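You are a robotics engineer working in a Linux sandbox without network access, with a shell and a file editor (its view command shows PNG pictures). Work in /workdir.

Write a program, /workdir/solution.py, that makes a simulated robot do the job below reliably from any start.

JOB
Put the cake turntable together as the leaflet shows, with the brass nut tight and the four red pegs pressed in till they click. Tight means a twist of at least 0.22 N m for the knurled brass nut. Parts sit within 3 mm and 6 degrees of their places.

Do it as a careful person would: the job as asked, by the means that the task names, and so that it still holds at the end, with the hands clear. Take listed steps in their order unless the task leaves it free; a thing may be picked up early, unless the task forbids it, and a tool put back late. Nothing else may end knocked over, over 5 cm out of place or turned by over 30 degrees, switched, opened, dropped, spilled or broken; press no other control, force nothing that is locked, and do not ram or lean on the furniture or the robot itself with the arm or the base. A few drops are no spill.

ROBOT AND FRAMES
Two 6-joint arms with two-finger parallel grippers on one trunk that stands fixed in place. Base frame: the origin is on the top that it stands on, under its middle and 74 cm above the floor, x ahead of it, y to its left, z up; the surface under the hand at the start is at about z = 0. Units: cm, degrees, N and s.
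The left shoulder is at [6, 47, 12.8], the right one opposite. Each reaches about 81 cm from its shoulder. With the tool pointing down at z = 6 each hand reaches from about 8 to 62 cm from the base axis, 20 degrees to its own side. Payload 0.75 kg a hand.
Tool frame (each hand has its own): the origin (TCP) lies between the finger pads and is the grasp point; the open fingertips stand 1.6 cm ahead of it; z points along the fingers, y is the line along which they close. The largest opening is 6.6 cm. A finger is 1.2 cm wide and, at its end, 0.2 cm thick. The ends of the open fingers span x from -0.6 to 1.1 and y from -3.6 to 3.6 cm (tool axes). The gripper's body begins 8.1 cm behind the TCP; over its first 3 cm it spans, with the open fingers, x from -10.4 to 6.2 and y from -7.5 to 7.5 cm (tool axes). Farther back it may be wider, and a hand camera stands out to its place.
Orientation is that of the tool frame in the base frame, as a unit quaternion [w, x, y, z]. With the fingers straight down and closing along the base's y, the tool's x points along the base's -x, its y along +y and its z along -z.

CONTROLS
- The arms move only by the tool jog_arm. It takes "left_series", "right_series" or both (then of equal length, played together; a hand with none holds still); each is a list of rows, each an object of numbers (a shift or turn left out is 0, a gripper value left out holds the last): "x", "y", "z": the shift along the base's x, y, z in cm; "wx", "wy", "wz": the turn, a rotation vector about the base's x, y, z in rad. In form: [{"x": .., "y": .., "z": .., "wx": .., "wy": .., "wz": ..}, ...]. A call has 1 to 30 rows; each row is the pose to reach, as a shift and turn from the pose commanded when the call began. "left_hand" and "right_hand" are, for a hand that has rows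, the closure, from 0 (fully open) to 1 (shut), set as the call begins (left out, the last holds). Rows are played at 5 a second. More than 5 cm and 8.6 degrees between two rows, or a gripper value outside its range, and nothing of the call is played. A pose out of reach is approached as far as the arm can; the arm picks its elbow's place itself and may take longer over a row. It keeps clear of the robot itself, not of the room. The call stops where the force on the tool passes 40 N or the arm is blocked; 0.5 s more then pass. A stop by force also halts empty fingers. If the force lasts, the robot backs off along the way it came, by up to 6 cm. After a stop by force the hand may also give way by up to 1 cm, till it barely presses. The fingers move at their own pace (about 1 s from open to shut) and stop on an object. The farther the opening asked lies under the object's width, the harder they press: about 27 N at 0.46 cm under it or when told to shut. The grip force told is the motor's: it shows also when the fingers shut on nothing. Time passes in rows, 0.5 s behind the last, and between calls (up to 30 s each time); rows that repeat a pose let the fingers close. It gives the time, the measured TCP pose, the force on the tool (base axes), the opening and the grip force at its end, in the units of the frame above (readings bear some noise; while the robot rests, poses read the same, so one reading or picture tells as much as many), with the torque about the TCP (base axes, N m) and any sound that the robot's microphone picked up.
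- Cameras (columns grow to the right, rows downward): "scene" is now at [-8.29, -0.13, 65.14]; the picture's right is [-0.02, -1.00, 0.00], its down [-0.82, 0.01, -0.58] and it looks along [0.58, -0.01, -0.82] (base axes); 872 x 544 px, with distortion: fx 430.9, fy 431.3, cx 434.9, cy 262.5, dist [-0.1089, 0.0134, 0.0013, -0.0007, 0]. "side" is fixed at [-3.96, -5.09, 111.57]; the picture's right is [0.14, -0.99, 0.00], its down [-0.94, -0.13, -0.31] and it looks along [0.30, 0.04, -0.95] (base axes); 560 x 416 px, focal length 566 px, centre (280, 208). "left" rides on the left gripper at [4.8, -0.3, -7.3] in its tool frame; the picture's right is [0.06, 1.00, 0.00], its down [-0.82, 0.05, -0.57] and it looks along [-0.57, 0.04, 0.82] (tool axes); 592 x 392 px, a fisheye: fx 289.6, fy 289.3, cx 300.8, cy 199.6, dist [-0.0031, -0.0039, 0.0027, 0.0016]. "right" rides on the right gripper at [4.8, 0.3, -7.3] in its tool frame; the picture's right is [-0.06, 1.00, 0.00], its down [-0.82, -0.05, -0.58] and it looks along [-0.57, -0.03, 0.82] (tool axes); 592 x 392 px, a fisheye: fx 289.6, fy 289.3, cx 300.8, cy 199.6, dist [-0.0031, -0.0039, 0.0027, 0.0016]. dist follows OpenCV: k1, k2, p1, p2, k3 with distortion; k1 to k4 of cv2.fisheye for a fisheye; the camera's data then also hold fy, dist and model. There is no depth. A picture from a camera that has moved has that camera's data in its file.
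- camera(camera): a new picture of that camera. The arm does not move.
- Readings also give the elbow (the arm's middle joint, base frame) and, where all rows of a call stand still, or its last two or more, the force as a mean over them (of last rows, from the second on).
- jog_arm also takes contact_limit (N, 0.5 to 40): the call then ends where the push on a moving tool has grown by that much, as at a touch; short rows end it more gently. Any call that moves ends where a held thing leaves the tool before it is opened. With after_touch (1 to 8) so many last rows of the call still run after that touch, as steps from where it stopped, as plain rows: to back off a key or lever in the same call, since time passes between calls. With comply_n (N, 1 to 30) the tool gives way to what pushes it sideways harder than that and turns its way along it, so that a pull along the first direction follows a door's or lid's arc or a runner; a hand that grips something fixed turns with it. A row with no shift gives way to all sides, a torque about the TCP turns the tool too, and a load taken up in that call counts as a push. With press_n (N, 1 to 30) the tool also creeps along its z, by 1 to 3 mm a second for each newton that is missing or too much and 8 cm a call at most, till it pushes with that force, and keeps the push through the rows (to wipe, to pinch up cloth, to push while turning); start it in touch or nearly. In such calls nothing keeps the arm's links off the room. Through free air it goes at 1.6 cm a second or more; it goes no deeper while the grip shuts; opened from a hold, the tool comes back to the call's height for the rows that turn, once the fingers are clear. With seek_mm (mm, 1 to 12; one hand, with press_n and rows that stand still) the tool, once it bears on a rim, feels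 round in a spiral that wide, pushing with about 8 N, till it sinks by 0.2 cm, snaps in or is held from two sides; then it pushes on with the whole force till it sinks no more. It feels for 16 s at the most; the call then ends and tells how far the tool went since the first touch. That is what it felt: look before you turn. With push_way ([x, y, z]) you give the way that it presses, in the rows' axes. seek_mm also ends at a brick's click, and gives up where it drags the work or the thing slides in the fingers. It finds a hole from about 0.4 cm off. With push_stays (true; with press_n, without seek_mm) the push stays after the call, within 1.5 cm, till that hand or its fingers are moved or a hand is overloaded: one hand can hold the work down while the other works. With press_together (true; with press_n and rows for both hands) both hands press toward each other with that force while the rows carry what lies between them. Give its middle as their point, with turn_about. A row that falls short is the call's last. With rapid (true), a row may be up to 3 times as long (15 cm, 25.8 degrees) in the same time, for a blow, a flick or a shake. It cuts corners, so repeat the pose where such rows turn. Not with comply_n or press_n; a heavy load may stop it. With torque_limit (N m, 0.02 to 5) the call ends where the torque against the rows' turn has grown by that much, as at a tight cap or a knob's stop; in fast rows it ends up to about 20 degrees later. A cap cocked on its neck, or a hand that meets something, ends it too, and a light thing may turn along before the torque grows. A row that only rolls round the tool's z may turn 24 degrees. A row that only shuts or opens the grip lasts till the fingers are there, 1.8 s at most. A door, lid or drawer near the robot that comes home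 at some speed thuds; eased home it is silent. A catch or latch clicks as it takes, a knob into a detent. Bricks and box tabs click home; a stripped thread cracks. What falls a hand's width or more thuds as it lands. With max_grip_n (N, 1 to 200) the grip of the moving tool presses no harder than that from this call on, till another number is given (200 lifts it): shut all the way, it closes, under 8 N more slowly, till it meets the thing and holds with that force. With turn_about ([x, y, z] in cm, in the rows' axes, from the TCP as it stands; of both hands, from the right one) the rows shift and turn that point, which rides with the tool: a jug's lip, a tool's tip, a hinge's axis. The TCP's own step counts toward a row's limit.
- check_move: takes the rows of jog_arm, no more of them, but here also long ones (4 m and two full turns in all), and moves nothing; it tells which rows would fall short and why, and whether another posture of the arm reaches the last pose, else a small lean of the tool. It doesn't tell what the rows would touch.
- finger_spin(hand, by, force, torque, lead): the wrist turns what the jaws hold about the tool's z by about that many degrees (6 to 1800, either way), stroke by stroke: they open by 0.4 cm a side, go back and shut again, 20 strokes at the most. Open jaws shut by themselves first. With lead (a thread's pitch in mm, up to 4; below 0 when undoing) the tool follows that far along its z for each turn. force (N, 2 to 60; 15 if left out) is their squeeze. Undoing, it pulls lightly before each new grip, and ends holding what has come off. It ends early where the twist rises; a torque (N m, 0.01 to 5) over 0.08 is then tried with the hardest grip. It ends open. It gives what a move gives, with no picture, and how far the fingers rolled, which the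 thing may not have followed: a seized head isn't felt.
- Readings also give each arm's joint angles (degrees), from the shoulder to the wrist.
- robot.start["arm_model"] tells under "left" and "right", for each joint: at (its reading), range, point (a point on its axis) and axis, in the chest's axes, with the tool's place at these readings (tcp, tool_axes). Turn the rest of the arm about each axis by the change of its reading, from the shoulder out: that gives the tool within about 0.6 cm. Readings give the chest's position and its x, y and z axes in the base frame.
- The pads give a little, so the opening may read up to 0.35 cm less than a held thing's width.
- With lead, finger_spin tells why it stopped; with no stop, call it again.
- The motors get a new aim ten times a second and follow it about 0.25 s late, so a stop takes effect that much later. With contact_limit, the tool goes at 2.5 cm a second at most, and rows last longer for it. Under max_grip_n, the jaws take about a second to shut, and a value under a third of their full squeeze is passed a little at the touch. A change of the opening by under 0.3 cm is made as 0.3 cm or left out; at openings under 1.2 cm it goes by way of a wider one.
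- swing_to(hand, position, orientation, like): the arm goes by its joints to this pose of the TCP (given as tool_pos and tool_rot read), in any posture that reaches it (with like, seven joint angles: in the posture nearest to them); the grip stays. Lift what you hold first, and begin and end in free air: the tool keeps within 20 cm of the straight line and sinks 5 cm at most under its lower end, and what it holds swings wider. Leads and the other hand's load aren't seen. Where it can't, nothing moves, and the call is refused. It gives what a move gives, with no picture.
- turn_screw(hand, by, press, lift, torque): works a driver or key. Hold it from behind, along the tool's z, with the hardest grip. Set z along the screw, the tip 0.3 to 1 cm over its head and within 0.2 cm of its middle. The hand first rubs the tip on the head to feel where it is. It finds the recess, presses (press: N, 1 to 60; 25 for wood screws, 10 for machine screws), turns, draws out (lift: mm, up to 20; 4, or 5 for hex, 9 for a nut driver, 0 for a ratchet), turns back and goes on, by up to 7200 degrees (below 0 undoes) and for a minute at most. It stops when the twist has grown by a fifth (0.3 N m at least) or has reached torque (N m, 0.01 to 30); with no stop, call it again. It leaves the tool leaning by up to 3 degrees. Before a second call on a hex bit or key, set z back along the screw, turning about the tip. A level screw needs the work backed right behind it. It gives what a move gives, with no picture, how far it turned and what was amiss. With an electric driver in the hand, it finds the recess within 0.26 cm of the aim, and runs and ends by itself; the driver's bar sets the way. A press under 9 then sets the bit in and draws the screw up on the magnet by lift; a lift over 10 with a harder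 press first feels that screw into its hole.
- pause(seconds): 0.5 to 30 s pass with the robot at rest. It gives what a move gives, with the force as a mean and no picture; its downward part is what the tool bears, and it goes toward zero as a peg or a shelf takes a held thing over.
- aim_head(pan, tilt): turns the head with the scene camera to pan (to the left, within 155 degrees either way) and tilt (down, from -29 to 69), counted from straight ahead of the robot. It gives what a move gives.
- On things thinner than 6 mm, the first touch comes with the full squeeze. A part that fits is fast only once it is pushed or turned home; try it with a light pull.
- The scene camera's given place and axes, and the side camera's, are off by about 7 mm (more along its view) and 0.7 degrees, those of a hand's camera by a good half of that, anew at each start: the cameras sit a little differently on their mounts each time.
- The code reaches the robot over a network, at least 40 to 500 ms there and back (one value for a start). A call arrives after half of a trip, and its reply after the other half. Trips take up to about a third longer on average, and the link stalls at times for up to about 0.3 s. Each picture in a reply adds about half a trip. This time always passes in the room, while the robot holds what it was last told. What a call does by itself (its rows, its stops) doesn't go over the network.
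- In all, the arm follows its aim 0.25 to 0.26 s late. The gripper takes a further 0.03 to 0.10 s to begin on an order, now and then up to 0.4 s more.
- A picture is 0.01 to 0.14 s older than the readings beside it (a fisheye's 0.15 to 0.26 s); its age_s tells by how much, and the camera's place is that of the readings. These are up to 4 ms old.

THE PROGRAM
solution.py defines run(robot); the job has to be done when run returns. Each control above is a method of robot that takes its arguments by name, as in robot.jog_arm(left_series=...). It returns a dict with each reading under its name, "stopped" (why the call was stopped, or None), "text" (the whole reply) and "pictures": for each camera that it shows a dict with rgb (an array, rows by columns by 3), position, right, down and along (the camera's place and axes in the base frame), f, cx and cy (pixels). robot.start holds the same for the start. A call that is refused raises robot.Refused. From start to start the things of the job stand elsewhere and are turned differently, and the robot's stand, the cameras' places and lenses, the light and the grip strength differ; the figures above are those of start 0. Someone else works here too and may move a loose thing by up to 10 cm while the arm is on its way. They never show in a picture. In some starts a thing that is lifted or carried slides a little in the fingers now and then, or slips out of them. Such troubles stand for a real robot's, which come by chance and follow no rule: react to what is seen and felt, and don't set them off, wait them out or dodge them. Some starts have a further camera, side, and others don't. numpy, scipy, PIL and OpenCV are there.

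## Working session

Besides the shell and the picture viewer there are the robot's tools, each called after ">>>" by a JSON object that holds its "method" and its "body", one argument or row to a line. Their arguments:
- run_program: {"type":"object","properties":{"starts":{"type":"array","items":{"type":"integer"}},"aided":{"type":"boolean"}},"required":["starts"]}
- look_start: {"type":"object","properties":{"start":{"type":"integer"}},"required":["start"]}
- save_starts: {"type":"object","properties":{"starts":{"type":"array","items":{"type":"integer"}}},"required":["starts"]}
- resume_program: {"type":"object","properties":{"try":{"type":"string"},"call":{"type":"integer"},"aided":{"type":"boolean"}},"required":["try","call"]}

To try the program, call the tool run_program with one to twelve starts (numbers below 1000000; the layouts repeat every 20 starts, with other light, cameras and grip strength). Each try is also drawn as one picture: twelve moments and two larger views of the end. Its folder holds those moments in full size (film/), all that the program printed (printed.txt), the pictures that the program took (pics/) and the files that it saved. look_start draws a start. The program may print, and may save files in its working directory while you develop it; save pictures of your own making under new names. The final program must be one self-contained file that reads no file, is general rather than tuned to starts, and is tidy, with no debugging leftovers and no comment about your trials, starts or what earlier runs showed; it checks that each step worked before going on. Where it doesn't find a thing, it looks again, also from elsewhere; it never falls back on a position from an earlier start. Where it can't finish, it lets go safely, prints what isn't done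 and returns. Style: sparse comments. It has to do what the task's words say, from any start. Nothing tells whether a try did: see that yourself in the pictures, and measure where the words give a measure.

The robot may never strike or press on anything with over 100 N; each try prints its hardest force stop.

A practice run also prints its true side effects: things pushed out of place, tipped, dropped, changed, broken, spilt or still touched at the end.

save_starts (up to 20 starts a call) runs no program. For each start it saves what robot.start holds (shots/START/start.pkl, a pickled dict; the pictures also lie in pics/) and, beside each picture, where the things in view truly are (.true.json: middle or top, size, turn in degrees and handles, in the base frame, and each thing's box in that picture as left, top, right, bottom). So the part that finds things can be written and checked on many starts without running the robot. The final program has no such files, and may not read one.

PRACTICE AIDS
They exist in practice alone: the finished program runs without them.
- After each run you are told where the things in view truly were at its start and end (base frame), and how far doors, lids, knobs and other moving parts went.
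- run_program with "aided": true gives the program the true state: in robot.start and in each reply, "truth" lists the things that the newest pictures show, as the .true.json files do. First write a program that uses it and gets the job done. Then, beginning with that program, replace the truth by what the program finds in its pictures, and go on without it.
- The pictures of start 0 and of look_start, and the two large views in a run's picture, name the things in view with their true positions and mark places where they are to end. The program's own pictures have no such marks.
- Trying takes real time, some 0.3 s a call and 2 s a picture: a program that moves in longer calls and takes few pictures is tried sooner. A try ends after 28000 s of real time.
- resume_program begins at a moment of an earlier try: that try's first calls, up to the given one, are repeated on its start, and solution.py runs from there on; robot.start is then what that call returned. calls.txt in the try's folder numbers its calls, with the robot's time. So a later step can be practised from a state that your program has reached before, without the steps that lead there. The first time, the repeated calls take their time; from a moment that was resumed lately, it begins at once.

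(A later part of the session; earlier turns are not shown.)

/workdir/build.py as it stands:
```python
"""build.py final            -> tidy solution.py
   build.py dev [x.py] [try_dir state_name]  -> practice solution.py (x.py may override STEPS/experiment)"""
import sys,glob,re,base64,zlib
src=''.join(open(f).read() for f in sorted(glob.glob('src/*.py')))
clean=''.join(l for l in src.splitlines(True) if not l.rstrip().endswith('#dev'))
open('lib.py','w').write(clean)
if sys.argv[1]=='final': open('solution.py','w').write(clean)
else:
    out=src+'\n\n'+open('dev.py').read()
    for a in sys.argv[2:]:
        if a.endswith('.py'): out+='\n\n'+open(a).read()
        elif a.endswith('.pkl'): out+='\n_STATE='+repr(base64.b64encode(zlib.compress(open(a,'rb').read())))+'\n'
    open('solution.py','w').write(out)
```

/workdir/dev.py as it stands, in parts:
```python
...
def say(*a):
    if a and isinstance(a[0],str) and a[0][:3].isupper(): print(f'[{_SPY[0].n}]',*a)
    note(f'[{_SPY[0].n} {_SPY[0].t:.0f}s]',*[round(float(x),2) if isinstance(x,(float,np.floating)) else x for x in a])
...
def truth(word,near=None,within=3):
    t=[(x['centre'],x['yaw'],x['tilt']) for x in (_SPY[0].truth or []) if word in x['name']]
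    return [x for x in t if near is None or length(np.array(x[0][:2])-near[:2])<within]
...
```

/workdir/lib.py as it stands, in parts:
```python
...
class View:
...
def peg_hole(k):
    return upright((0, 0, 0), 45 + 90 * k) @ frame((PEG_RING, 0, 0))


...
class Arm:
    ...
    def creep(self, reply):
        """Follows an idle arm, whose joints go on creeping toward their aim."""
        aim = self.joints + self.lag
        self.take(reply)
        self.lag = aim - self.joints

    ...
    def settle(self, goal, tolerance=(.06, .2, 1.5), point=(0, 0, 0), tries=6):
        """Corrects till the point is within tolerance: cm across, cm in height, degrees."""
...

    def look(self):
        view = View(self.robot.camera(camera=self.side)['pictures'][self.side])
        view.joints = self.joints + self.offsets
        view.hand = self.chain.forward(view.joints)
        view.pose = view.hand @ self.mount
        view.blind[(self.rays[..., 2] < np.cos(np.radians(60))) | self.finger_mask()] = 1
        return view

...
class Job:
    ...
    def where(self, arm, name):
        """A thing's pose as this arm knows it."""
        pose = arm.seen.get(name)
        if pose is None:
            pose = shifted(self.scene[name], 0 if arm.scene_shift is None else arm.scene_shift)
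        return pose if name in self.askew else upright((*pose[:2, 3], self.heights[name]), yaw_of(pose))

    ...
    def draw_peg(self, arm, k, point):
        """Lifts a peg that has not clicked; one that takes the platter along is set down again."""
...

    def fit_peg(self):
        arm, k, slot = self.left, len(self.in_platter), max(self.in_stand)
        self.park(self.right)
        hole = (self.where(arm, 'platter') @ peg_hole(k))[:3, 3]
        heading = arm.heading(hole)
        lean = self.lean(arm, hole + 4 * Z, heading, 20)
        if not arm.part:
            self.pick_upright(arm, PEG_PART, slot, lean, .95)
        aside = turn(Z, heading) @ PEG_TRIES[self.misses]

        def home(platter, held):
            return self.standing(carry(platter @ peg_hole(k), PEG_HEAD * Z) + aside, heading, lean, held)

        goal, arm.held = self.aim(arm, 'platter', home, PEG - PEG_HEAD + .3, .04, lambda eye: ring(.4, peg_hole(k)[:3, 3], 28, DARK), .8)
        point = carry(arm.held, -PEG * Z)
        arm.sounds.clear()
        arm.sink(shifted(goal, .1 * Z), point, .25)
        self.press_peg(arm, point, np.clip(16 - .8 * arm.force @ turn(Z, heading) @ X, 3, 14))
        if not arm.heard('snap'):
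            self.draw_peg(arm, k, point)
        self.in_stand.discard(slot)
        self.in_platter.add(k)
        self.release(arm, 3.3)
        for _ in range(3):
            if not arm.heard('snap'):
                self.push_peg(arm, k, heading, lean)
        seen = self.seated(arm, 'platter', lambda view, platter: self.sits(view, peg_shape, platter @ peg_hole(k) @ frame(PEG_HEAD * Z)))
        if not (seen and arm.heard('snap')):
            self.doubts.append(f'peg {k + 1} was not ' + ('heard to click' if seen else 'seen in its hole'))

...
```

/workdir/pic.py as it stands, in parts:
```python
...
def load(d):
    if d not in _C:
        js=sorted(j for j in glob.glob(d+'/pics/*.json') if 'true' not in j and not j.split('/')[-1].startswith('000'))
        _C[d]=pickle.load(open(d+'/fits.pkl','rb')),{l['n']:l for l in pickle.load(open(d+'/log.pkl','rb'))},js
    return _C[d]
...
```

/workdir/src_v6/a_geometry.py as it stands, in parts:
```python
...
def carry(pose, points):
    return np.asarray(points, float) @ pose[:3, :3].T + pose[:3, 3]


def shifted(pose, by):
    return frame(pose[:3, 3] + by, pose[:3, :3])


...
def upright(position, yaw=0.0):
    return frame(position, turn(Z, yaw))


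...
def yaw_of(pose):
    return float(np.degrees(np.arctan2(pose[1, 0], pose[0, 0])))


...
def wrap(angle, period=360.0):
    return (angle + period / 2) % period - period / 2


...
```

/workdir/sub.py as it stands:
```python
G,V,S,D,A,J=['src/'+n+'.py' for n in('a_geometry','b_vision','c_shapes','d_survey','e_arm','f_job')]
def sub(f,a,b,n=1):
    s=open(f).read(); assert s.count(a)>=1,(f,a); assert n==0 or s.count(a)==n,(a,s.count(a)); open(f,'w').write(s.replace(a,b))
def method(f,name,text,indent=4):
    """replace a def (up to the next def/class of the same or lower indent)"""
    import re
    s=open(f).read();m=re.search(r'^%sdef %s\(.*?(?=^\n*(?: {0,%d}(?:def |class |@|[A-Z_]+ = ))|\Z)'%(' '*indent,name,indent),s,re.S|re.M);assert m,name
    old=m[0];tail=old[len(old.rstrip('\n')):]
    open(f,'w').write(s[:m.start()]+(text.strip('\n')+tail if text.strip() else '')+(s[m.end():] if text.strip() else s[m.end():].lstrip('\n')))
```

```bash
cd /workdir && for d in runs/041_* runs/040_*; do echo -n "$d: "; awk '/===== fit_platter/{f=1} /===== fit_peg/{f=0} f' $d/said.txt | grep watched | sed 's/.*watched \[ *//; s/\].*//' | awk '{printf "%.2f(%.1f,%.1f) ", $3,$4,$5}' | cut -c1-210; echo; done
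```

```text
runs/041_start156: 9.47(0.3,-0.6) 6.16(-0.7,1.0) 5.07(0.2,0.6) 5.17(-0.2,-0.1) 3.64(-0.2,0.4) 3.53(0.2,-0.1) 

runs/041_start170: 10.43(-1.8,-0.6) 6.10(-0.2,0.2) 5.07(0.2,0.2) 3.68(0.8,0.2) 3.57(0.4,-0.3) 

runs/041_start171: 10.06(-2.2,-2.3) 6.01(0.0,0.8) 5.27(-0.2,0.2) 5.05(-0.3,1.0) 5.00(0.3,-0.7) 5.14(-0.3,0.2) 5.19(-0.9,0.6) 4.95(-0.5,-0.2) 3.82(0.2,0.1) 3.58(0.2,-0.9) 

runs/041_start172: 8.91(4.3,-0.2) 6.15(3.2,0.3) 5.13(3.7,0.5) 4.29(0.9,0.6) 4.28(-0.1,-0.1) 4.35(-1.6,-0.4) 4.32(-1.6,-0.4) 4.30(0.8,0.2) 4.28(1.2,-0.2) 4.29(-0.0,-0.0) 4.27(-0.2,-0.6) 4.24(-0.7,-0.1) 4.22(-0.9,-0.1) 4.26(-2.4,0.

runs/041_start173: 9.33(-2.3,-0.8) 6.46(-1.3,1.3) 5.08(0.6,-0.5) 5.01(0.4,0.5) 3.74(-0.2,0.5) 3.43(0.4,0.0) 

runs/041_start174: 10.00(-1.9,-1.1) 5.96(0.1,0.5) 4.93(0.8,0.4) 5.22(0.1,0.5) 3.63(1.0,0.3) 3.52(0.3,-0.4) 

runs/041_start175: 10.15(-3.1,-1.0) 5.95(-0.2,0.0) 5.33(0.0,0.2) 3.79(0.7,0.5) 3.39(-0.1,-0.1) 

runs/041_start176: 10.04(-2.4,0.8) 5.97(0.0,-0.6) 4.97(0.3,0.5) 3.70(0.5,0.2) 3.41(0.3,-0.1) 

runs/041_start177: 10.13(-3.4,0.9) 5.91(0.5,0.4) 4.95(0.7,0.1) 5.21(0.0,0.1) 3.79(0.3,0.1) 3.44(-0.0,0.1) 

runs/041_start178: 9.82(-2.4,0.1) 6.14(0.1,0.5) 5.21(-0.5,0.7) 5.03(1.4,-0.4) 4.23(2.7,-0.1) 3.72(2.2,0.4) 3.54(0.2,-0.0) 

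runs/041_start179: 10.36(-3.2,-0.5) 5.84(-0.0,0.2) 5.02(0.5,0.8) 5.49(-0.1,-0.5) 5.00(-0.2,0.7) 3.62(0.6,0.2) 3.46(0.3,0.2) 

runs/041_start180: 10.06(-2.1,-0.1) 5.79(0.0,0.4) 5.18(0.2,0.3) 3.63(0.6,0.2) 3.55(0.3,-0.2) 

runs/040_start136: 9.80(-2.2,0.3) 6.10(-0.1,-0.3) 5.15(0.2,-0.2) 3.62(1.1,0.4) 3.49(0.4,-0.2) 

runs/040_start152: 9.60(0.6,-0.6) 6.09(-0.1,0.6) 5.17(0.5,-0.5) 5.11(0.0,-0.1) 3.56(0.5,0.2) 3.49(0.1,-0.2) 

runs/040_start153: 9.71(-2.3,-1.1) 6.40(-0.4,0.8) 5.06(-0.0,0.6) 5.01(-0.2,0.1) 3.59(0.5,0.2) 3.52(0.5,-0.0) 

runs/040_start154: 10.05(-2.0,-1.6) 6.13(0.2,0.3) 5.10(0.6,0.3) 3.79(1.1,0.3) 3.56(0.1,-0.7) 

runs/040_start155: 10.20(-2.3,-1.8) 6.39(-0.9,0.6) 5.02(-0.8,-0.4) 3.60(-0.1,0.2) 3.58(0.0,0.0) 

runs/040_start156: 8.54(2.8,0.7) 9.90(1.7,0.4) 9.04(2.6,-0.1) 9.69(1.9,0.7) 9.32(2.2,0.1) 9.56(2.3,0.0) 0.00(0.0,0.0) 0.00(1501.0,0.0) 

runs/040_start158: 10.22(-3.5,1.0) 6.12(-0.2,-0.7) 4.89(0.9,0.6) 4.29(-0.3,0.1) 4.28(-0.7,-0.1) 4.27(-2.3,0.2) 4.25(-3.3,0.3) 4.31(1.2,-0.8) 4.29(-0.4,-1.2) 3.72(-0.9,0.3) 3.55(0.0,-0.5) 

runs/040_start160: 9.99(-2.1,-0.5) 5.89(-0.6,0.5) 5.23(-0.4,0.1) 4.97(-0.5,0.1) 3.60(0.4,0.3) 3.53(0.0,-0.3) 

runs/040_start161: 10.15(-2.1,-1.4) 5.99(-0.1,0.6) 5.04(0.3,-0.1) 4.97(0.1,0.4) 3.82(0.5,0.7) 3.51(0.4,-0.2) 

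runs/040_start162: 10.32(-2.8,-0.1) 5.96(-0.1,0.2) 5.08(0.5,0.0) 5.22(0.3,-0.3) 3.75(0.6,0.7) 3.49(0.1,0.1) 

runs/040_start163: 10.62(-4.0,0.4) 5.80(0.3,0.1) 5.31(-0.1,0.1) 4.05(-0.1,0.1) 3.51(0.5,-0.1) 3.42(0.4,0.1) 

runs/040_start169: 10.69(-3.6,-0.6) 6.20(-0.6,0.0) 5.04(-0.1,-0.4) 3.70(0.3,0.4) 3.46(0.0,-0.2) 
```

```bash
cd /workdir && cat > t23.py <<'EOF'
import pickle,sys,numpy as np
np.set_printoptions(precision=2,suppress=True,linewidth=200)
L=pickle.load(open(sys.argv[1]+'/log.pkl','rb'))
side=sys.argv[2]
for a in sys.argv[3:]:
    lo,hi=map(int,a.split('-'))
    for e in L[lo-1:hi]:
        r=e['r'];k=e['kw']
        what=e['name']+' '+' '.join(f'{x}:{len(v)}' if isinstance(v,list) else f'{x}={v}' for x,v in k.items())
        print(e['n'],f"{r.get('time',0):.1f}",what[:50].ljust(50),np.array(r.get(side+'_tool_pos',[])),np.array(r.get(side+'_joint angles',[])),np.array(r.get(side+'_contact_force',[])))
    print()
EOF
python3 t23.py runs/041_start172 right 398-404 485-491 514-519 607-613 643-648; grep -n "right cover" runs/041_start172/said.txt | cut -c1-150
```

```text
398 567.6 jog_arm left_series:21                             [ 29.19 -46.12  24.37] [  4.4 -25.3   0.  111.8  -2.5  91.5   5.9] [-0.3 -0.1 -0.1]
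399 571.1 jog_arm right_series:15 right_hand=0.0             [32.85 -4.9  23.23] [58.1  7.6  0.  84.9 -2.  57.2  0.9] [-4.8 -9.2 -2.8]
400 0.0 camera camera=right                                [] [] []
401 576.2 jog_arm left_series:20                             [32.95 -4.84 23.31] [58.2  7.7  0.  84.7 -2.3 57.1  1. ] [-2.7 -5.2 -1.6]
402 0.0 camera camera=right                                [] [] []
403 578.6 jog_arm left_series:6                              [32.95 -4.81 23.33] [58.2  7.7  0.  84.6 -2.3 57.1  1. ] [-2.1 -4.6 -2.1]
404 0.0 camera camera=right                                [] [] []

485 655.8 jog_arm left_series:5 left_hand=1.0                [32.95 -4.59 23.25] [58.4  8.   0.  84.4 -2.4 57.   1.1] [-0.4  0.5 -0.2]
486 660.2 jog_arm left_series:19                             [32.95 -4.59 23.24] [58.4  8.   0.  84.4 -2.4 57.   1.1] [-0.8  0.2  0.1]
487 660.9 jog_arm right_series:1 right_hand=0.0              [32.37 -4.71 24.45] [58.9  6.9  0.  83.8 -2.4 58.2  2.3] [ 1.3  0.4 -6. ]
488 0.0 camera camera=right                                [] [] []
489 665.2 jog_arm left_series:17                             [32.31 -4.69 24.67] [58.9  6.7  0.  83.6 -2.4 58.3  2.3] [ 2.1  2.8 -3.1]
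490 0.0 camera camera=right                                [] [] []
491 667.4 jog_arm left_series:6                              [32.32 -4.71 24.79] [58.9  6.6  0.  83.6 -2.5 58.4  2.3] [ 2.4  3.3 -3.1]

514 706.7 jog_arm left_series:17                             [32.24 -4.74 25.47] [59.   6.1  0.  83.2 -2.5 58.6  2.3] [ 0.8  1.4 -0.3]
515 707.4 jog_arm right_series:1 right_hand=0.0              [32.2  -4.7  24.39] [59.   6.8  0.  84.  -2.3 58.2  1.4] [0.6 0.4 4.1]
516 0.0 camera camera=right                                [] [] []
517 712.0 jog_arm left_series:17                             [32.18 -4.69 24.15] [59.   6.9  0.  84.2 -2.4 58.2  1.4] [-0.7 -0.3  2. ]
518 0.0 camera camera=right                                [] [] []
519 714.2 jog_arm left_series:6                              [32.17 -4.7  24.1 ] [59.1  7.   0.  84.2 -2.4 58.2  1.4] [-0.2 -1.9  2.4]

607 798.6 jog_arm left_series:5 left_hand=1.0                [32.13 -4.66 23.69] [59.2  7.3  0.  84.3 -2.5 58.2  1.4] [-0.1 -0.8  0.2]
608 803.6 jog_arm left_series:22                             [32.13 -4.66 23.69] [59.2  7.3  0.  84.3 -2.5 58.2  1.4] [-0.7 -0.2 -0.5]
609 804.3 jog_arm right_series:1 right_hand=0.0              [32.2  -4.93 24.51] [58.9  6.6  0.  83.8 -2.2 59.   2.4] [-0.2  1.4 -4.9]
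610 0.0 camera camera=right                                [] [] []
611 808.8 jog_arm left_series:17                             [32.24 -4.93 24.76] [58.8  6.5  0.  83.6 -2.3 59.   2.4] [ 0.5  1.9 -3.7]
612 0.0 camera camera=right                                [] [] []
613 810.9 jog_arm left_series:6                              [32.24 -4.95 24.83] [58.8  6.4  0.  83.5 -2.3 59.1  2.4] [ 1.4  2.9 -4.3]

643 873.1 jog_arm left_series:17                             [32.33 -5.07 25.62] [58.7  5.8  0.  83.1 -2.4 59.2  2.5] [0.2 0.4 0.7]
644 873.9 jog_arm right_series:1 right_hand=0.0              [32.49 -4.66 24.16] [58.7  7.3  0.  83.7 -2.1 58.2  1.4] [0.5 0.4 3.5]
645 0.0 camera camera=right                                [] [] []
646 878.6 jog_arm left_series:18                             [32.5  -4.64 23.99] [58.7  7.4  0.  83.9 -2.1 58.1  1.4] [-0.6  1.   2.6]
647 0.0 camera camera=right                                [] [] []
648 881.0 jog_arm left_series:7                              [32.5  -4.67 23.91] [58.7  7.4  0.  83.9 -2.1 58.   1.4] [0.2 0.5 3. ]

176:[209 263s] right cover [ 39.89 -26.65   1.68] rv[-0. -0.  9.] 191 0.96 [-0.  -0.2 -1.1  2.6  2.1 -1.5]
178:[211 265s] right cover [ 40.21 -26.45   1.85] rv[ 0.  -0.   8.6] 173 0.9 [-0.   0.5 -1.3  2.6  2.  -1.3]
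180:[215 268s] right cover [ 40.2  -26.49   1.75] rv[-0.1  0.1  8.6] 163 0.89 [-0.   0.7 -1.5  2.5  1.9 -1.2]
304:[400 571s] right cover [38.24  6.37  7.7 ] rv[-0.   0.3  5.9] 319 0.84 [-0.   0.8 -1.3  2.1  1.5 -1.7]
336:[488 661s] right cover [38.14  6.38  7.88] rv[-0.   0.   5.7] 321 0.82 [-0.   0.9 -1.2  2.2  1.4 -1.8]
351:[516 707s] right cover [38.3   6.23  7.22] rv[-0.4  0.3  6. ] 324 0.84 [-0.   0.7 -1.4  2.2  1.3 -1.8]
383:[610 804s] right cover [38.48  6.36  8.01] rv[ 0.2 -0.1  5.5] 320 0.83 [-0.   0.8 -1.2  2.2  1.3 -1.8]
399:[645 874s] right cover [38.37  6.29  7.25] rv[-0.3  0.1  5.8] 325 0.84 [-0.   0.6 -1.3  2.2  1.2 -1.8]
431:[744 978s] right cover [38.38  6.43  8.01] rv[ 0.1 -0.4  5.7] 322 0.83 [-0.   0.7 -1.1  2.2  1.3 -1.8]
```

```bash
cd /workdir && cat > t24.py <<'EOF'
import pickle,sys,glob,numpy as np,re
for d in sorted(sum((glob.glob(f'runs/{a}*') for a in sys.argv[1:]),[])):
    L=pickle.load(open(d+'/log.pkl','rb'));dt=[]
    for a,b in zip(L,L[1:]):
        if a['name']==b['name']=='jog_arm' and set(b['kw'])<={'left_series','right_series'}:
            n=len(next(iter(b['kw'].values())));dt.append(b['r']['time']-a['r']['time']-.2*n-.5)
    s=open(d+'/said.txt').read()
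    print(d[5:],'rtt %.2f'%np.percentile(dt,20),'peg',s.count('TROUBLE the peg did'),'roller',s.count('TROUBLE the roller did'),'other',s.count('TROUBLE')-s.count('TROUBLE the peg did')-s.count('TROUBLE the roller did'),'watched',s.count('watched'))
EOF
python3 t24.py 040 041 033
```

```text
033_start105 rtt 0.10 peg 1 roller 0 other 0 watched 8
033_start132 rtt 0.30 peg 0 roller 0 other 0 watched 12
033_start133 rtt 0.10 peg 0 roller 0 other 0 watched 9
033_start134 rtt 0.20 peg 0 roller 0 other 0 watched 10
033_start135 rtt 0.10 peg 2 roller 0 other 1 watched 17
033_start136 rtt 0.10 peg 1 roller 0 other 13 watched 8
033_start137 rtt 0.30 peg 0 roller 0 other 0 watched 11
033_start139 rtt 0.20 peg 0 roller 0 other 0 watched 7
033_start145 rtt 0.10 peg 0 roller 0 other 0 watched 9
033_start147 rtt 0.50 peg 0 roller 0 other 1 watched 9
033_start148 rtt 0.10 peg 1 roller 0 other 0 watched 9
033_start151 rtt 0.40 peg 0 roller 0 other 0 watched 8
040_start136 rtt 0.10 peg 2 roller 0 other 1 watched 14
040_start152 rtt 0.20 peg 1 roller 0 other 0 watched 9
040_start153 rtt 0.20 peg 0 roller 0 other 0 watched 10
040_start154 rtt 0.10 peg 0 roller 0 other 0 watched 10
040_start155 rtt 0.20 peg 1 roller 0 other 0 watched 10
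040_start156 rtt 0.30 peg 0 roller 0 other 6 watched 11
040_start158 rtt 0.10 peg 0 roller 0 other 1 watched 14
040_start160 rtt 0.40 peg 0 roller 1 other 0 watched 9
040_start161 rtt 0.20 peg 0 roller 0 other 1 watched 10
040_start162 rtt 0.10 peg 2 roller 0 other 0 watched 13
040_start163 rtt 0.10 peg 1 roller 0 other 1 watched 10
040_start169 rtt 0.20 peg 1 roller 0 other 0 watched 12
041_start156 rtt 0.30 peg 3 roller 0 other 0 watched 9
041_start170 rtt 0.40 peg 0 roller 1 other 1 watched 12
041_start171 rtt 0.30 peg 2 roller 0 other 0 watched 13
041_start172 rtt -0.00 peg 3 roller 1 other 5 watched 128
041_start173 rtt 0.10 peg 0 roller 0 other 0 watched 11
041_start174 rtt 0.10 peg 0 roller 0 other 0 watched 11
041_start175 rtt 0.00 peg 1 roller 0 other 0 watched 8
041_start176 rtt 0.20 peg 0 roller 0 other 0 watched 9
041_start177 rtt 0.20 peg 0 roller 0 other 0 watched 10
041_start178 rtt 0.20 peg 0 roller 0 other 0 watched 12
041_start179 rtt 0.30 peg 0 roller 0 other 0 watched 10
041_start180 rtt 0.30 peg 0 roller 0 other 0 watched 8
```

```bash
cd /workdir && python3 t21.py 041 | sed 's/         //g' | cut -c1-150
```

```text
041 156 53 F   8  9   | 0.02  0.01 -0.19 F   8 13  |-0.02  0.01 -0.55 F   5 17 S 
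041 156 47 F   5  9   | 0.00  0.02 -0.14 F   3 13  | 0.01  0.00 -0.47 F   3 16 S 
041 156 55 F   7 10   | 0.09  0.02 -0.22 F   9 14  |-0.03  0.01 -0.58 F   8 16 S 
041 156 60 F  -1  3   | 0.07  0.04 -0.16 F   8 14  | 0.06  0.10 -0.19 F   8 17   
041 156 60 F  18  2   | 0.03  0.04 -0.04 F   9 12  | 0.07  0.07 -0.07 F   4 18   
041 156 60 F  15  4   | 0.05 -0.02 -0.04 F   8 12  | 0.03 -0.05 -0.06 F   1 17   
041 156 60 F   9  9   |-0.00 -0.02 -0.16 F   9 12  |-0.01 -0.02 -0.46 F   7 17 S 
041 170 52 F   7  9   | 0.00  0.01 -0.17 F   7 14  |-0.05 -0.02 -0.54 F   4 19 S 
041 170 46 F  11  3   |-0.06 -0.06 -0.34 F   4 13  |-0.03 -0.08 -0.68 F   1 19 S 
041 170 54 F  14  2   | 0.04 -0.03 -0.26 F   7 12  | 0.08 -0.04 -0.67 F   6 15 S 
041 170 59 F  16  3   | 0.06 -0.07 -0.30 F   8 11  | 0.08 -0.06 -0.67 F   3 12 S 
041 171 52 F  13  2   | 0.06  0.08 -0.01 F   5 12  | 0.23  0.12 -0.03 F   4 16   
041 171 52 F  -7  6   | 0.22  0.05 -0.22 F   4 14  | 0.08  0.04 -0.58 F   4 18 S 
041 171 48 F  -2  8   | 0.02 -0.00 -0.30 F  -2 15  | 0.01 -0.01 -0.61 F  -1 18 S 
041 171 56 F  14  3   |-0.03  0.04 -0.31 F   8 11  |-0.04  0.06 -0.68 F   3 13 S 
041 171 60 F  15  3   |-0.00  0.03 -0.02 F   7 12  | 0.02  0.04 -0.04 F   5 16   
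041 171 60 F   6 11   |-0.04  0.02 -0.17 F   7 13  |-0.10  0.06 -0.54 F   3 14 S 
041 172 52 F  11  4   | 0.12  0.05  0.01 F   7 13  | 0.21  0.07  0.01 F   6 17   
041 172 52 F   8 10   | 0.14  0.01 -0.19 F   7 12  | 0.15  0.02 -0.55 F   8 16 S 
041 172 47 F  11  4   | 0.06  0.01 -0.31 F   3 13  | 0.03  0.05 -0.65 F   1 18 S 
041 172 56 F  15  2   | 0.06  0.08 -0.32 F   9 10  | 0.04  0.09 -0.71 F   4 12 S 
041 172 60 F   8 12   | 0.05 -0.00  0.00 F   7 14  | 0.05  0.01  0.00 F   6 18   
041 172 60 F  15  3   | 0.01  0.03 -0.03 F   9 12  | 0.02  0.02 -0.05 F   1 18   
041 172 60 F  18  2   |-0.01  0.01 -0.26 F   9 11  | 0.03  0.02 -0.66 F   3 12 S 
041 173 52 F  12  4   |-0.06  0.07 -0.34 F   8 11  |-0.06  0.08 -0.70 F   4 17 S 
041 173 47 F   8  6   |-0.02  0.00 -0.24 F   4 13  |-0.03  0.04 -0.61 F   2 17 S 
041 173 56 F  14  5   | 0.06  0.06 -0.24 F   9 12  | 0.10  0.09 -0.62 F   6 16 S 
041 173 60 F  16  5   |-0.00  0.03 -0.25 F   8 12  |-0.03  0.05 -0.62 F   2 11 S 
041 174 52 F  10  3   | 0.02 -0.05 -0.25 F   5 10  |-0.05 -0.08 -0.60 F   2 14 S 
041 174 48 F  -5  6   | 0.12 -0.05 -0.25 F   2 14  | 0.10 -0.08 -0.56 F   2 19 S 
041 174 56 F  13  2   | 0.03 -0.01 -0.27 F   9 10  | 0.01 -0.03 -0.61 F   2 14 S 
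041 174 60 F  15  4   |-0.02 -0.07 -0.22 F   8 10  |-0.01 -0.11 -0.57 F   2 10 S 
041 175 52 F  11  1   |-0.04  0.06 -0.34 F   4 12  |-0.07  0.07 -0.66 F   2 14 S 
041 175 47 F   8  6   | 0.04  0.02 -0.04 F   1 15  | 0.05 -0.02 -0.05 F  -1 18   
041 175 47 F   1 12   |-0.03 -0.03 -0.05 F   2 13  |-0.06 -0.02 -0.36 F  -1 20 S 
041 175 55 F  13  2   | 0.01  0.03 -0.30 F   7 10  |-0.03  0.04 -0.65 F   3 11 S 
041 175 59 F  15  3   |-0.01  0.05 -0.30 F   5 11  |-0.03  0.09 -0.70 F   2 12 S 
041 176 53 F  11  5   | 0.04 -0.01 -0.25 F   7 12  |-0.01 -0.01 -0.63 F   2 15 S 
041 176 47 F   4  9   |-0.01  0.01 -0.19 F   4 14  |-0.03  0.01 -0.52 F   3 18 S 
041 176 55 F  13  3   | 0.00  0.00 -0.30 F   8 11  |-0.02  0.02 -0.67 F   4 14 S 
041 176 60 F  15  6   | 0.01 -0.02 -0.19 F   8 12  | 0.02 -0.01 -0.34 F   5 16  | 0.11 -0.03 -0.70 F   3 21 S 
041 177 53 F  -9  3   | 0.10 -0.02 -0.30 F   4 16  | 0.03 -0.01 -0.60 F   4 18 S 
041 177 47 F  -7  6   | 0.12 -0.01 -0.23 F   1 14  | 0.14 -0.03 -0.56 F   2 18 S 
041 177 54 F  -4  7   | 0.13  0.00 -0.24 F   5 14  | 0.07 -0.00 -0.58 F   6 17 S 
041 177 60 F  15  6   |-0.01 -0.00 -0.16 F   9 12  |-0.05 -0.02 -0.51 F   3 11 S 
041 178 53 F   2  8   | 0.16 -0.00 -0.19 F   8 13  | 0.08 -0.04 -0.52 F   7 17 S 
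041 178 47 F   9  5   | 0.01 -0.04 -0.23 F   4 12  | 0.02 -0.05 -0.59 F   2 17 S 
041 178 55 F   9  9   | 0.02 -0.02 -0.18 F   8 13  |-0.02 -0.06 -0.51 F   8 17 S 
041 178 60 F  15  3   | 0.00 -0.03 -0.25 F   7 10  | 0.01 -0.08 -0.42 F   4 15  | 0.05 -0.13 -0.72 F  -1 21 S 
041 179 53 F  12  2   | 0.01  0.04 -0.28 F   7 12  | 0.05  0.07 -0.65 F   5 15 S 
041 179 47 F   9  4   |-0.03  0.03 -0.27 F   4 13  |-0.00  0.05 -0.61 F   3 17 S 
041 179 55 F   7 10   | 0.02  0.04 -0.07 F   7 14  |-0.06  0.03 -0.42 F   6 16 S 
041 179 60 F   8 10   |-0.00  0.01 -0.08 F   6 13  |-0.06  0.07 -0.49 F   8 14 S 
041 180 52 F   5  9   | 0.08 -0.03 -0.17 F   8 14  |-0.03 -0.02 -0.53 F   6 16 S 
041 180 47 F   6 10   | 0.02 -0.00 -0.12 F   3 14  |-0.01 -0.01 -0.43 F   3 19 S 
041 180 55 F  13  4   | 0.05 -0.01 -0.28 F   7 11  | 0.01 -0.04 -0.62 F   4 13 S 
041 180 60 F  16  4   | 0.01 -0.03 -0.19 F   7 11  | 0.08 -0.04 -0.37 F   3 16  | 0.13 -0.06 -0.71 F   1 21 S 
```

```bash
cd /workdir && cat > /tmp/e.py <<'EOF'
from sub import *
sub(A,'''    def look(self):
        view = View(''','''    def look(self):
        """A picture is older than its readings, so the arms first come to rest."""
        reply = self.robot.pause(seconds=.5)
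        self.creep(reply)
        self.partner.creep(reply)
        view = View(''')
EOF
PYTHONPATH=. python3 /tmp/e.py && python3 build.py dev && cat > t25.py <<'EOF'
import pickle,sys,glob,numpy as np
for d in sorted(sum((glob.glob(f'runs/{a}*') for a in sys.argv[1:]),[])):
    L=pickle.load(open(d+'/log.pkl','rb'));T=[(e['n'],e['r']['truth']) for e in L if e['r'].get('truth')]
    if not T: continue
    last={}
    seq=[]
    for n,t in T:
        p=[x for x in t if 'platter' in x['name']];b=[x for x in t if 'base' in x['name']]
        if p and b and p[0]['centre'][2]>9.5 and p[0]['centre'][2]<10.05:
            v=round(p[0]['yaw']-b[0]['yaw'])
            if not seq or seq[-1]!=v: seq.append(v)
    print(d[5:],'platter yaw',seq,'end tilts',[(x['name'].split()[-1][:3],x['tilt']) for x in T[-1][1] if x['tilt']>0])
EOF
python3 t25.py 040
```

```text
040_start136 platter yaw [-1, 0, -1, 0, 2, 4, 3, 4, 3, 4, 3, 2, 0, -2, -3] end tilts [('rol', 30), ('rol', 19), ('rol', 28), ('rol', 28), ('rol', 64), ('rol', 63), ('rol', 21), ('spi', 2), ('peg', 2), ('peg', 1), ('peg', 2)]
040_start152 platter yaw [-1, 1, 3, 2, 1, 0, -1, -3, -2, -3, -2, -3, -2] end tilts [('rol', 2), ('rol', 1), ('rol', 3), ('rol', 1), ('rol', 3), ('rol', 41), ('rol', 41), ('rol', 19), ('spi', 2), ('peg', 3), ('peg', 2)]
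040_start153 platter yaw [2, 3, 4, 2, 4, 5, 6, 7, 6, 4, 5, 7, 5, 4, 5, 8] end tilts [('rol', 18), ('rol', 15), ('rol', 33), ('rol', 18), ('spi', 2), ('peg', 1), ('peg', 1)]
040_start154 platter yaw [1, 2, 1, -1, 0, 2, 3, 4, 2, 1, 0, 1, 2] end tilts [('rol', 4), ('rol', 3), ('rol', 5), ('rol', 41), ('rol', 19), ('rol', 37), ('rol', 39), ('spi', 2), ('peg', 1), ('peg', 3)]
040_start155 platter yaw [1, -1, 1, 2, 3, 2, 3, 4, 5, 4, 3, 4] end tilts [('rol', 3), ('rol', 1), ('rol', 4), ('rol', 1), ('rol', 30), ('rol', 21), ('rol', 23), ('rol', 27), ('spi', 2), ('peg', 2)]
040_start156 platter yaw [] end tilts [('rol', 30), ('rol', 30), ('rol', 30)]
040_start158 platter yaw [-2, -4, -3, -2, -3, -2, -3, -2, -3, -5, -6, -5, -7, -6, -9] end tilts [('rol', 1), ('rol', 55), ('rol', 1), ('rol', 56), ('rol', 52), ('rol', 20), ('peg', 1), ('peg', 3), ('peg', 3)]
040_start160 platter yaw [1, 2, 1, -2, 0, -1, -2, -3, -2, -1] end tilts [('rol', 18), ('rol', 21), ('rol', 2), ('rol', 1), ('rol', 1), ('rol', 3), ('rol', 4), ('spi', 2), ('peg', 3), ('peg', 2)]
040_start161 platter yaw [1, 2, 3, 4, 5, 6, 7, 6, 4, 3, 2, 3, 4] end tilts [('rol', 3), ('rol', 3), ('rol', 4), ('rol', 1), ('rol', 20), ('rol', 40), ('rol', 29), ('spi', 2), ('peg', 3), ('peg', 4), ('peg', 2)]
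040_start162 platter yaw [1, 3, 2, 4, 6, 5, 4, 7, 8, 9, 8, 7, 6, 3, 4, 5, 6, 5, 6, 7, 8, 7, 5, 4, 5, 9] end tilts [('rol', 48), ('rol', 1), ('rol', 21), ('rol', 39), ('rol', 30), ('rol', 29), ('rol', 30), ('rol', 5), ('spi', 2), ('peg', 1), ('peg', 4)]
040_start163 platter yaw [-2, -1, -2, -1, 0, -1, -2, -1, 0, 1, -4, -5, -6, -7, -8, -9] end tilts [('rol', 20), ('rol', 21), ('rol', 19), ('rol', 26), ('rol', 28), ('rol', 19), ('rol', 63), ('spi', 2), ('peg', 3), ('peg', 3)]
040_start169 platter yaw [-1, -2, -4, -5, -3, -1, -2, -3, -1, 0, -2, -1, 1] end tilts [('rol', 2), ('rol', 21), ('rol', 4), ('rol', 32), ('rol', 20), ('rol', 3), ('spi', 2), ('peg', 2)]
```

View /workdir/runs/040_start163/film.png

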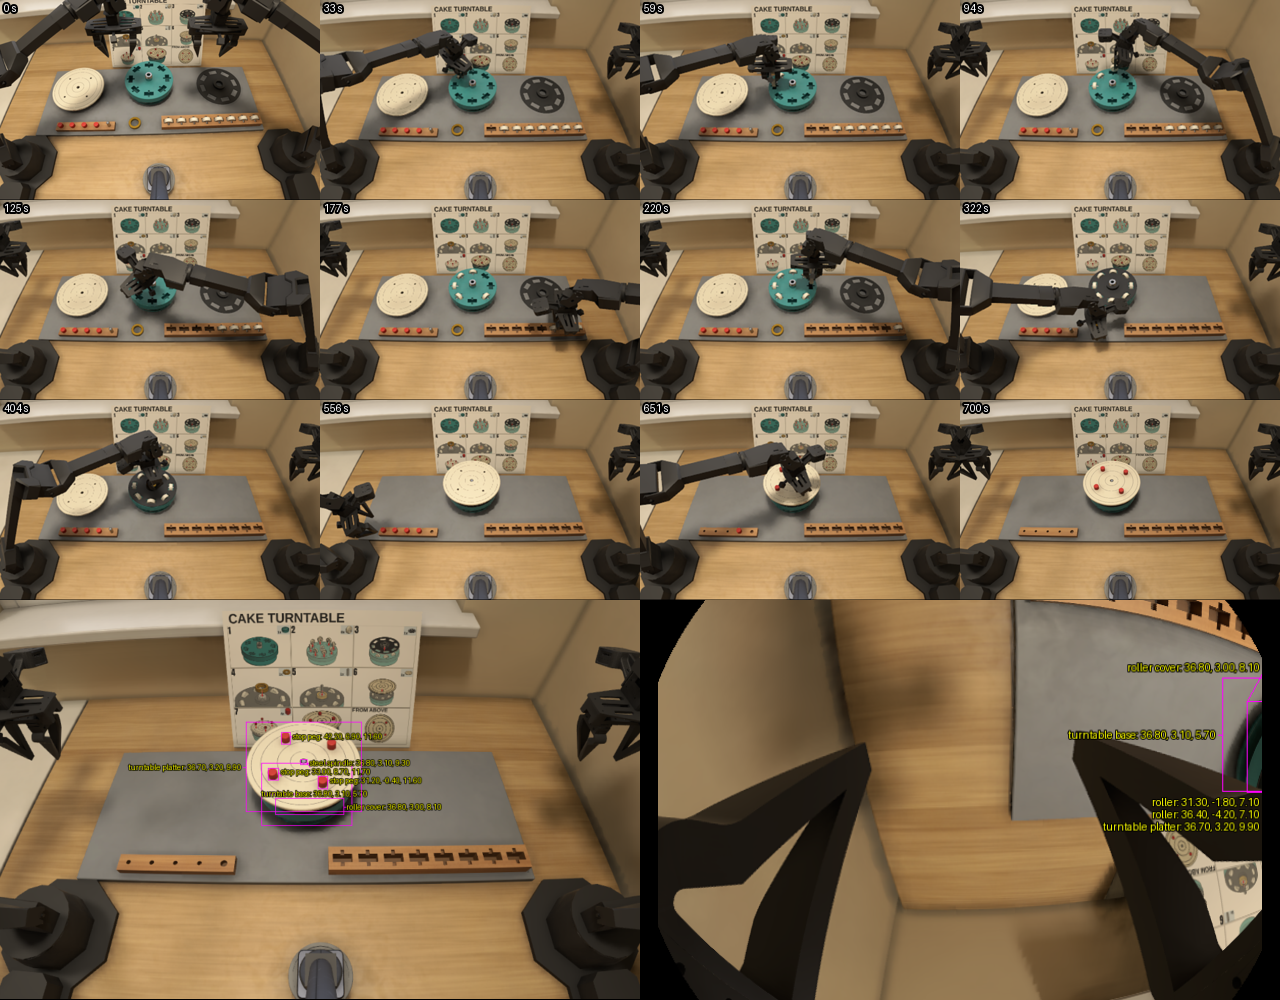

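View /workdir/start0/pics/000_scene.png

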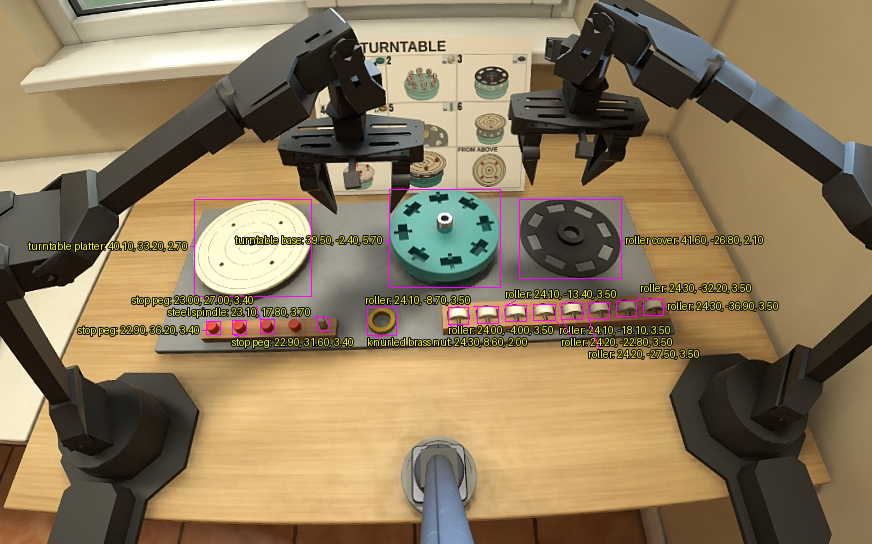

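```bash
cd /workdir && cat > /tmp/e.py <<'EOF'
from sub import *
sub(J,'''    def fit_peg(self):
''','''    def square_platter(self, arm, k, point):
        """Turns the platter by a held peg till it stands to the base as in the leaflet."""
        platter = self.where(arm, 'platter')
        square = platter @ upright((0, 0, 0), wrap(yaw_of(self.where(arm, 'cover')) - yaw_of(platter), 45))
        along, hole = (square @ peg_hole(k))[:3, 1], (square @ peg_hole(k))[:3, 3]
        say('square', along @ (hole - carry(arm.pose, point)), truth('platter'), truth('base'))  #dev
        arm.settle(shifted(arm.pose, along * (along @ (hole - carry(arm.pose, point)))), (.12, .5, 3), tries=2)
        say('squared', along @ (hole - carry(arm.pose, point)), arm.force, truth('platter'))  #dev
        arm.seen['platter'] = square

    def fit_peg(self):
''')
sub(J,'''            self.draw_peg(arm, k, point)
        self.in_stand''','''            self.draw_peg(arm, k, point)
        elif k == 3:
            self.square_platter(arm, k, point)
        self.in_stand''')
EOF
PYTHONPATH=. python3 /tmp/e.py && python3 build.py dev && grep -n "def wrap" -A4 src/a_geometry.py
```

```text
83:def wrap(angle, period=360.0):
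84-    return (angle + period / 2) % period - period / 2
85-
86-
87-def length(vectors):
```

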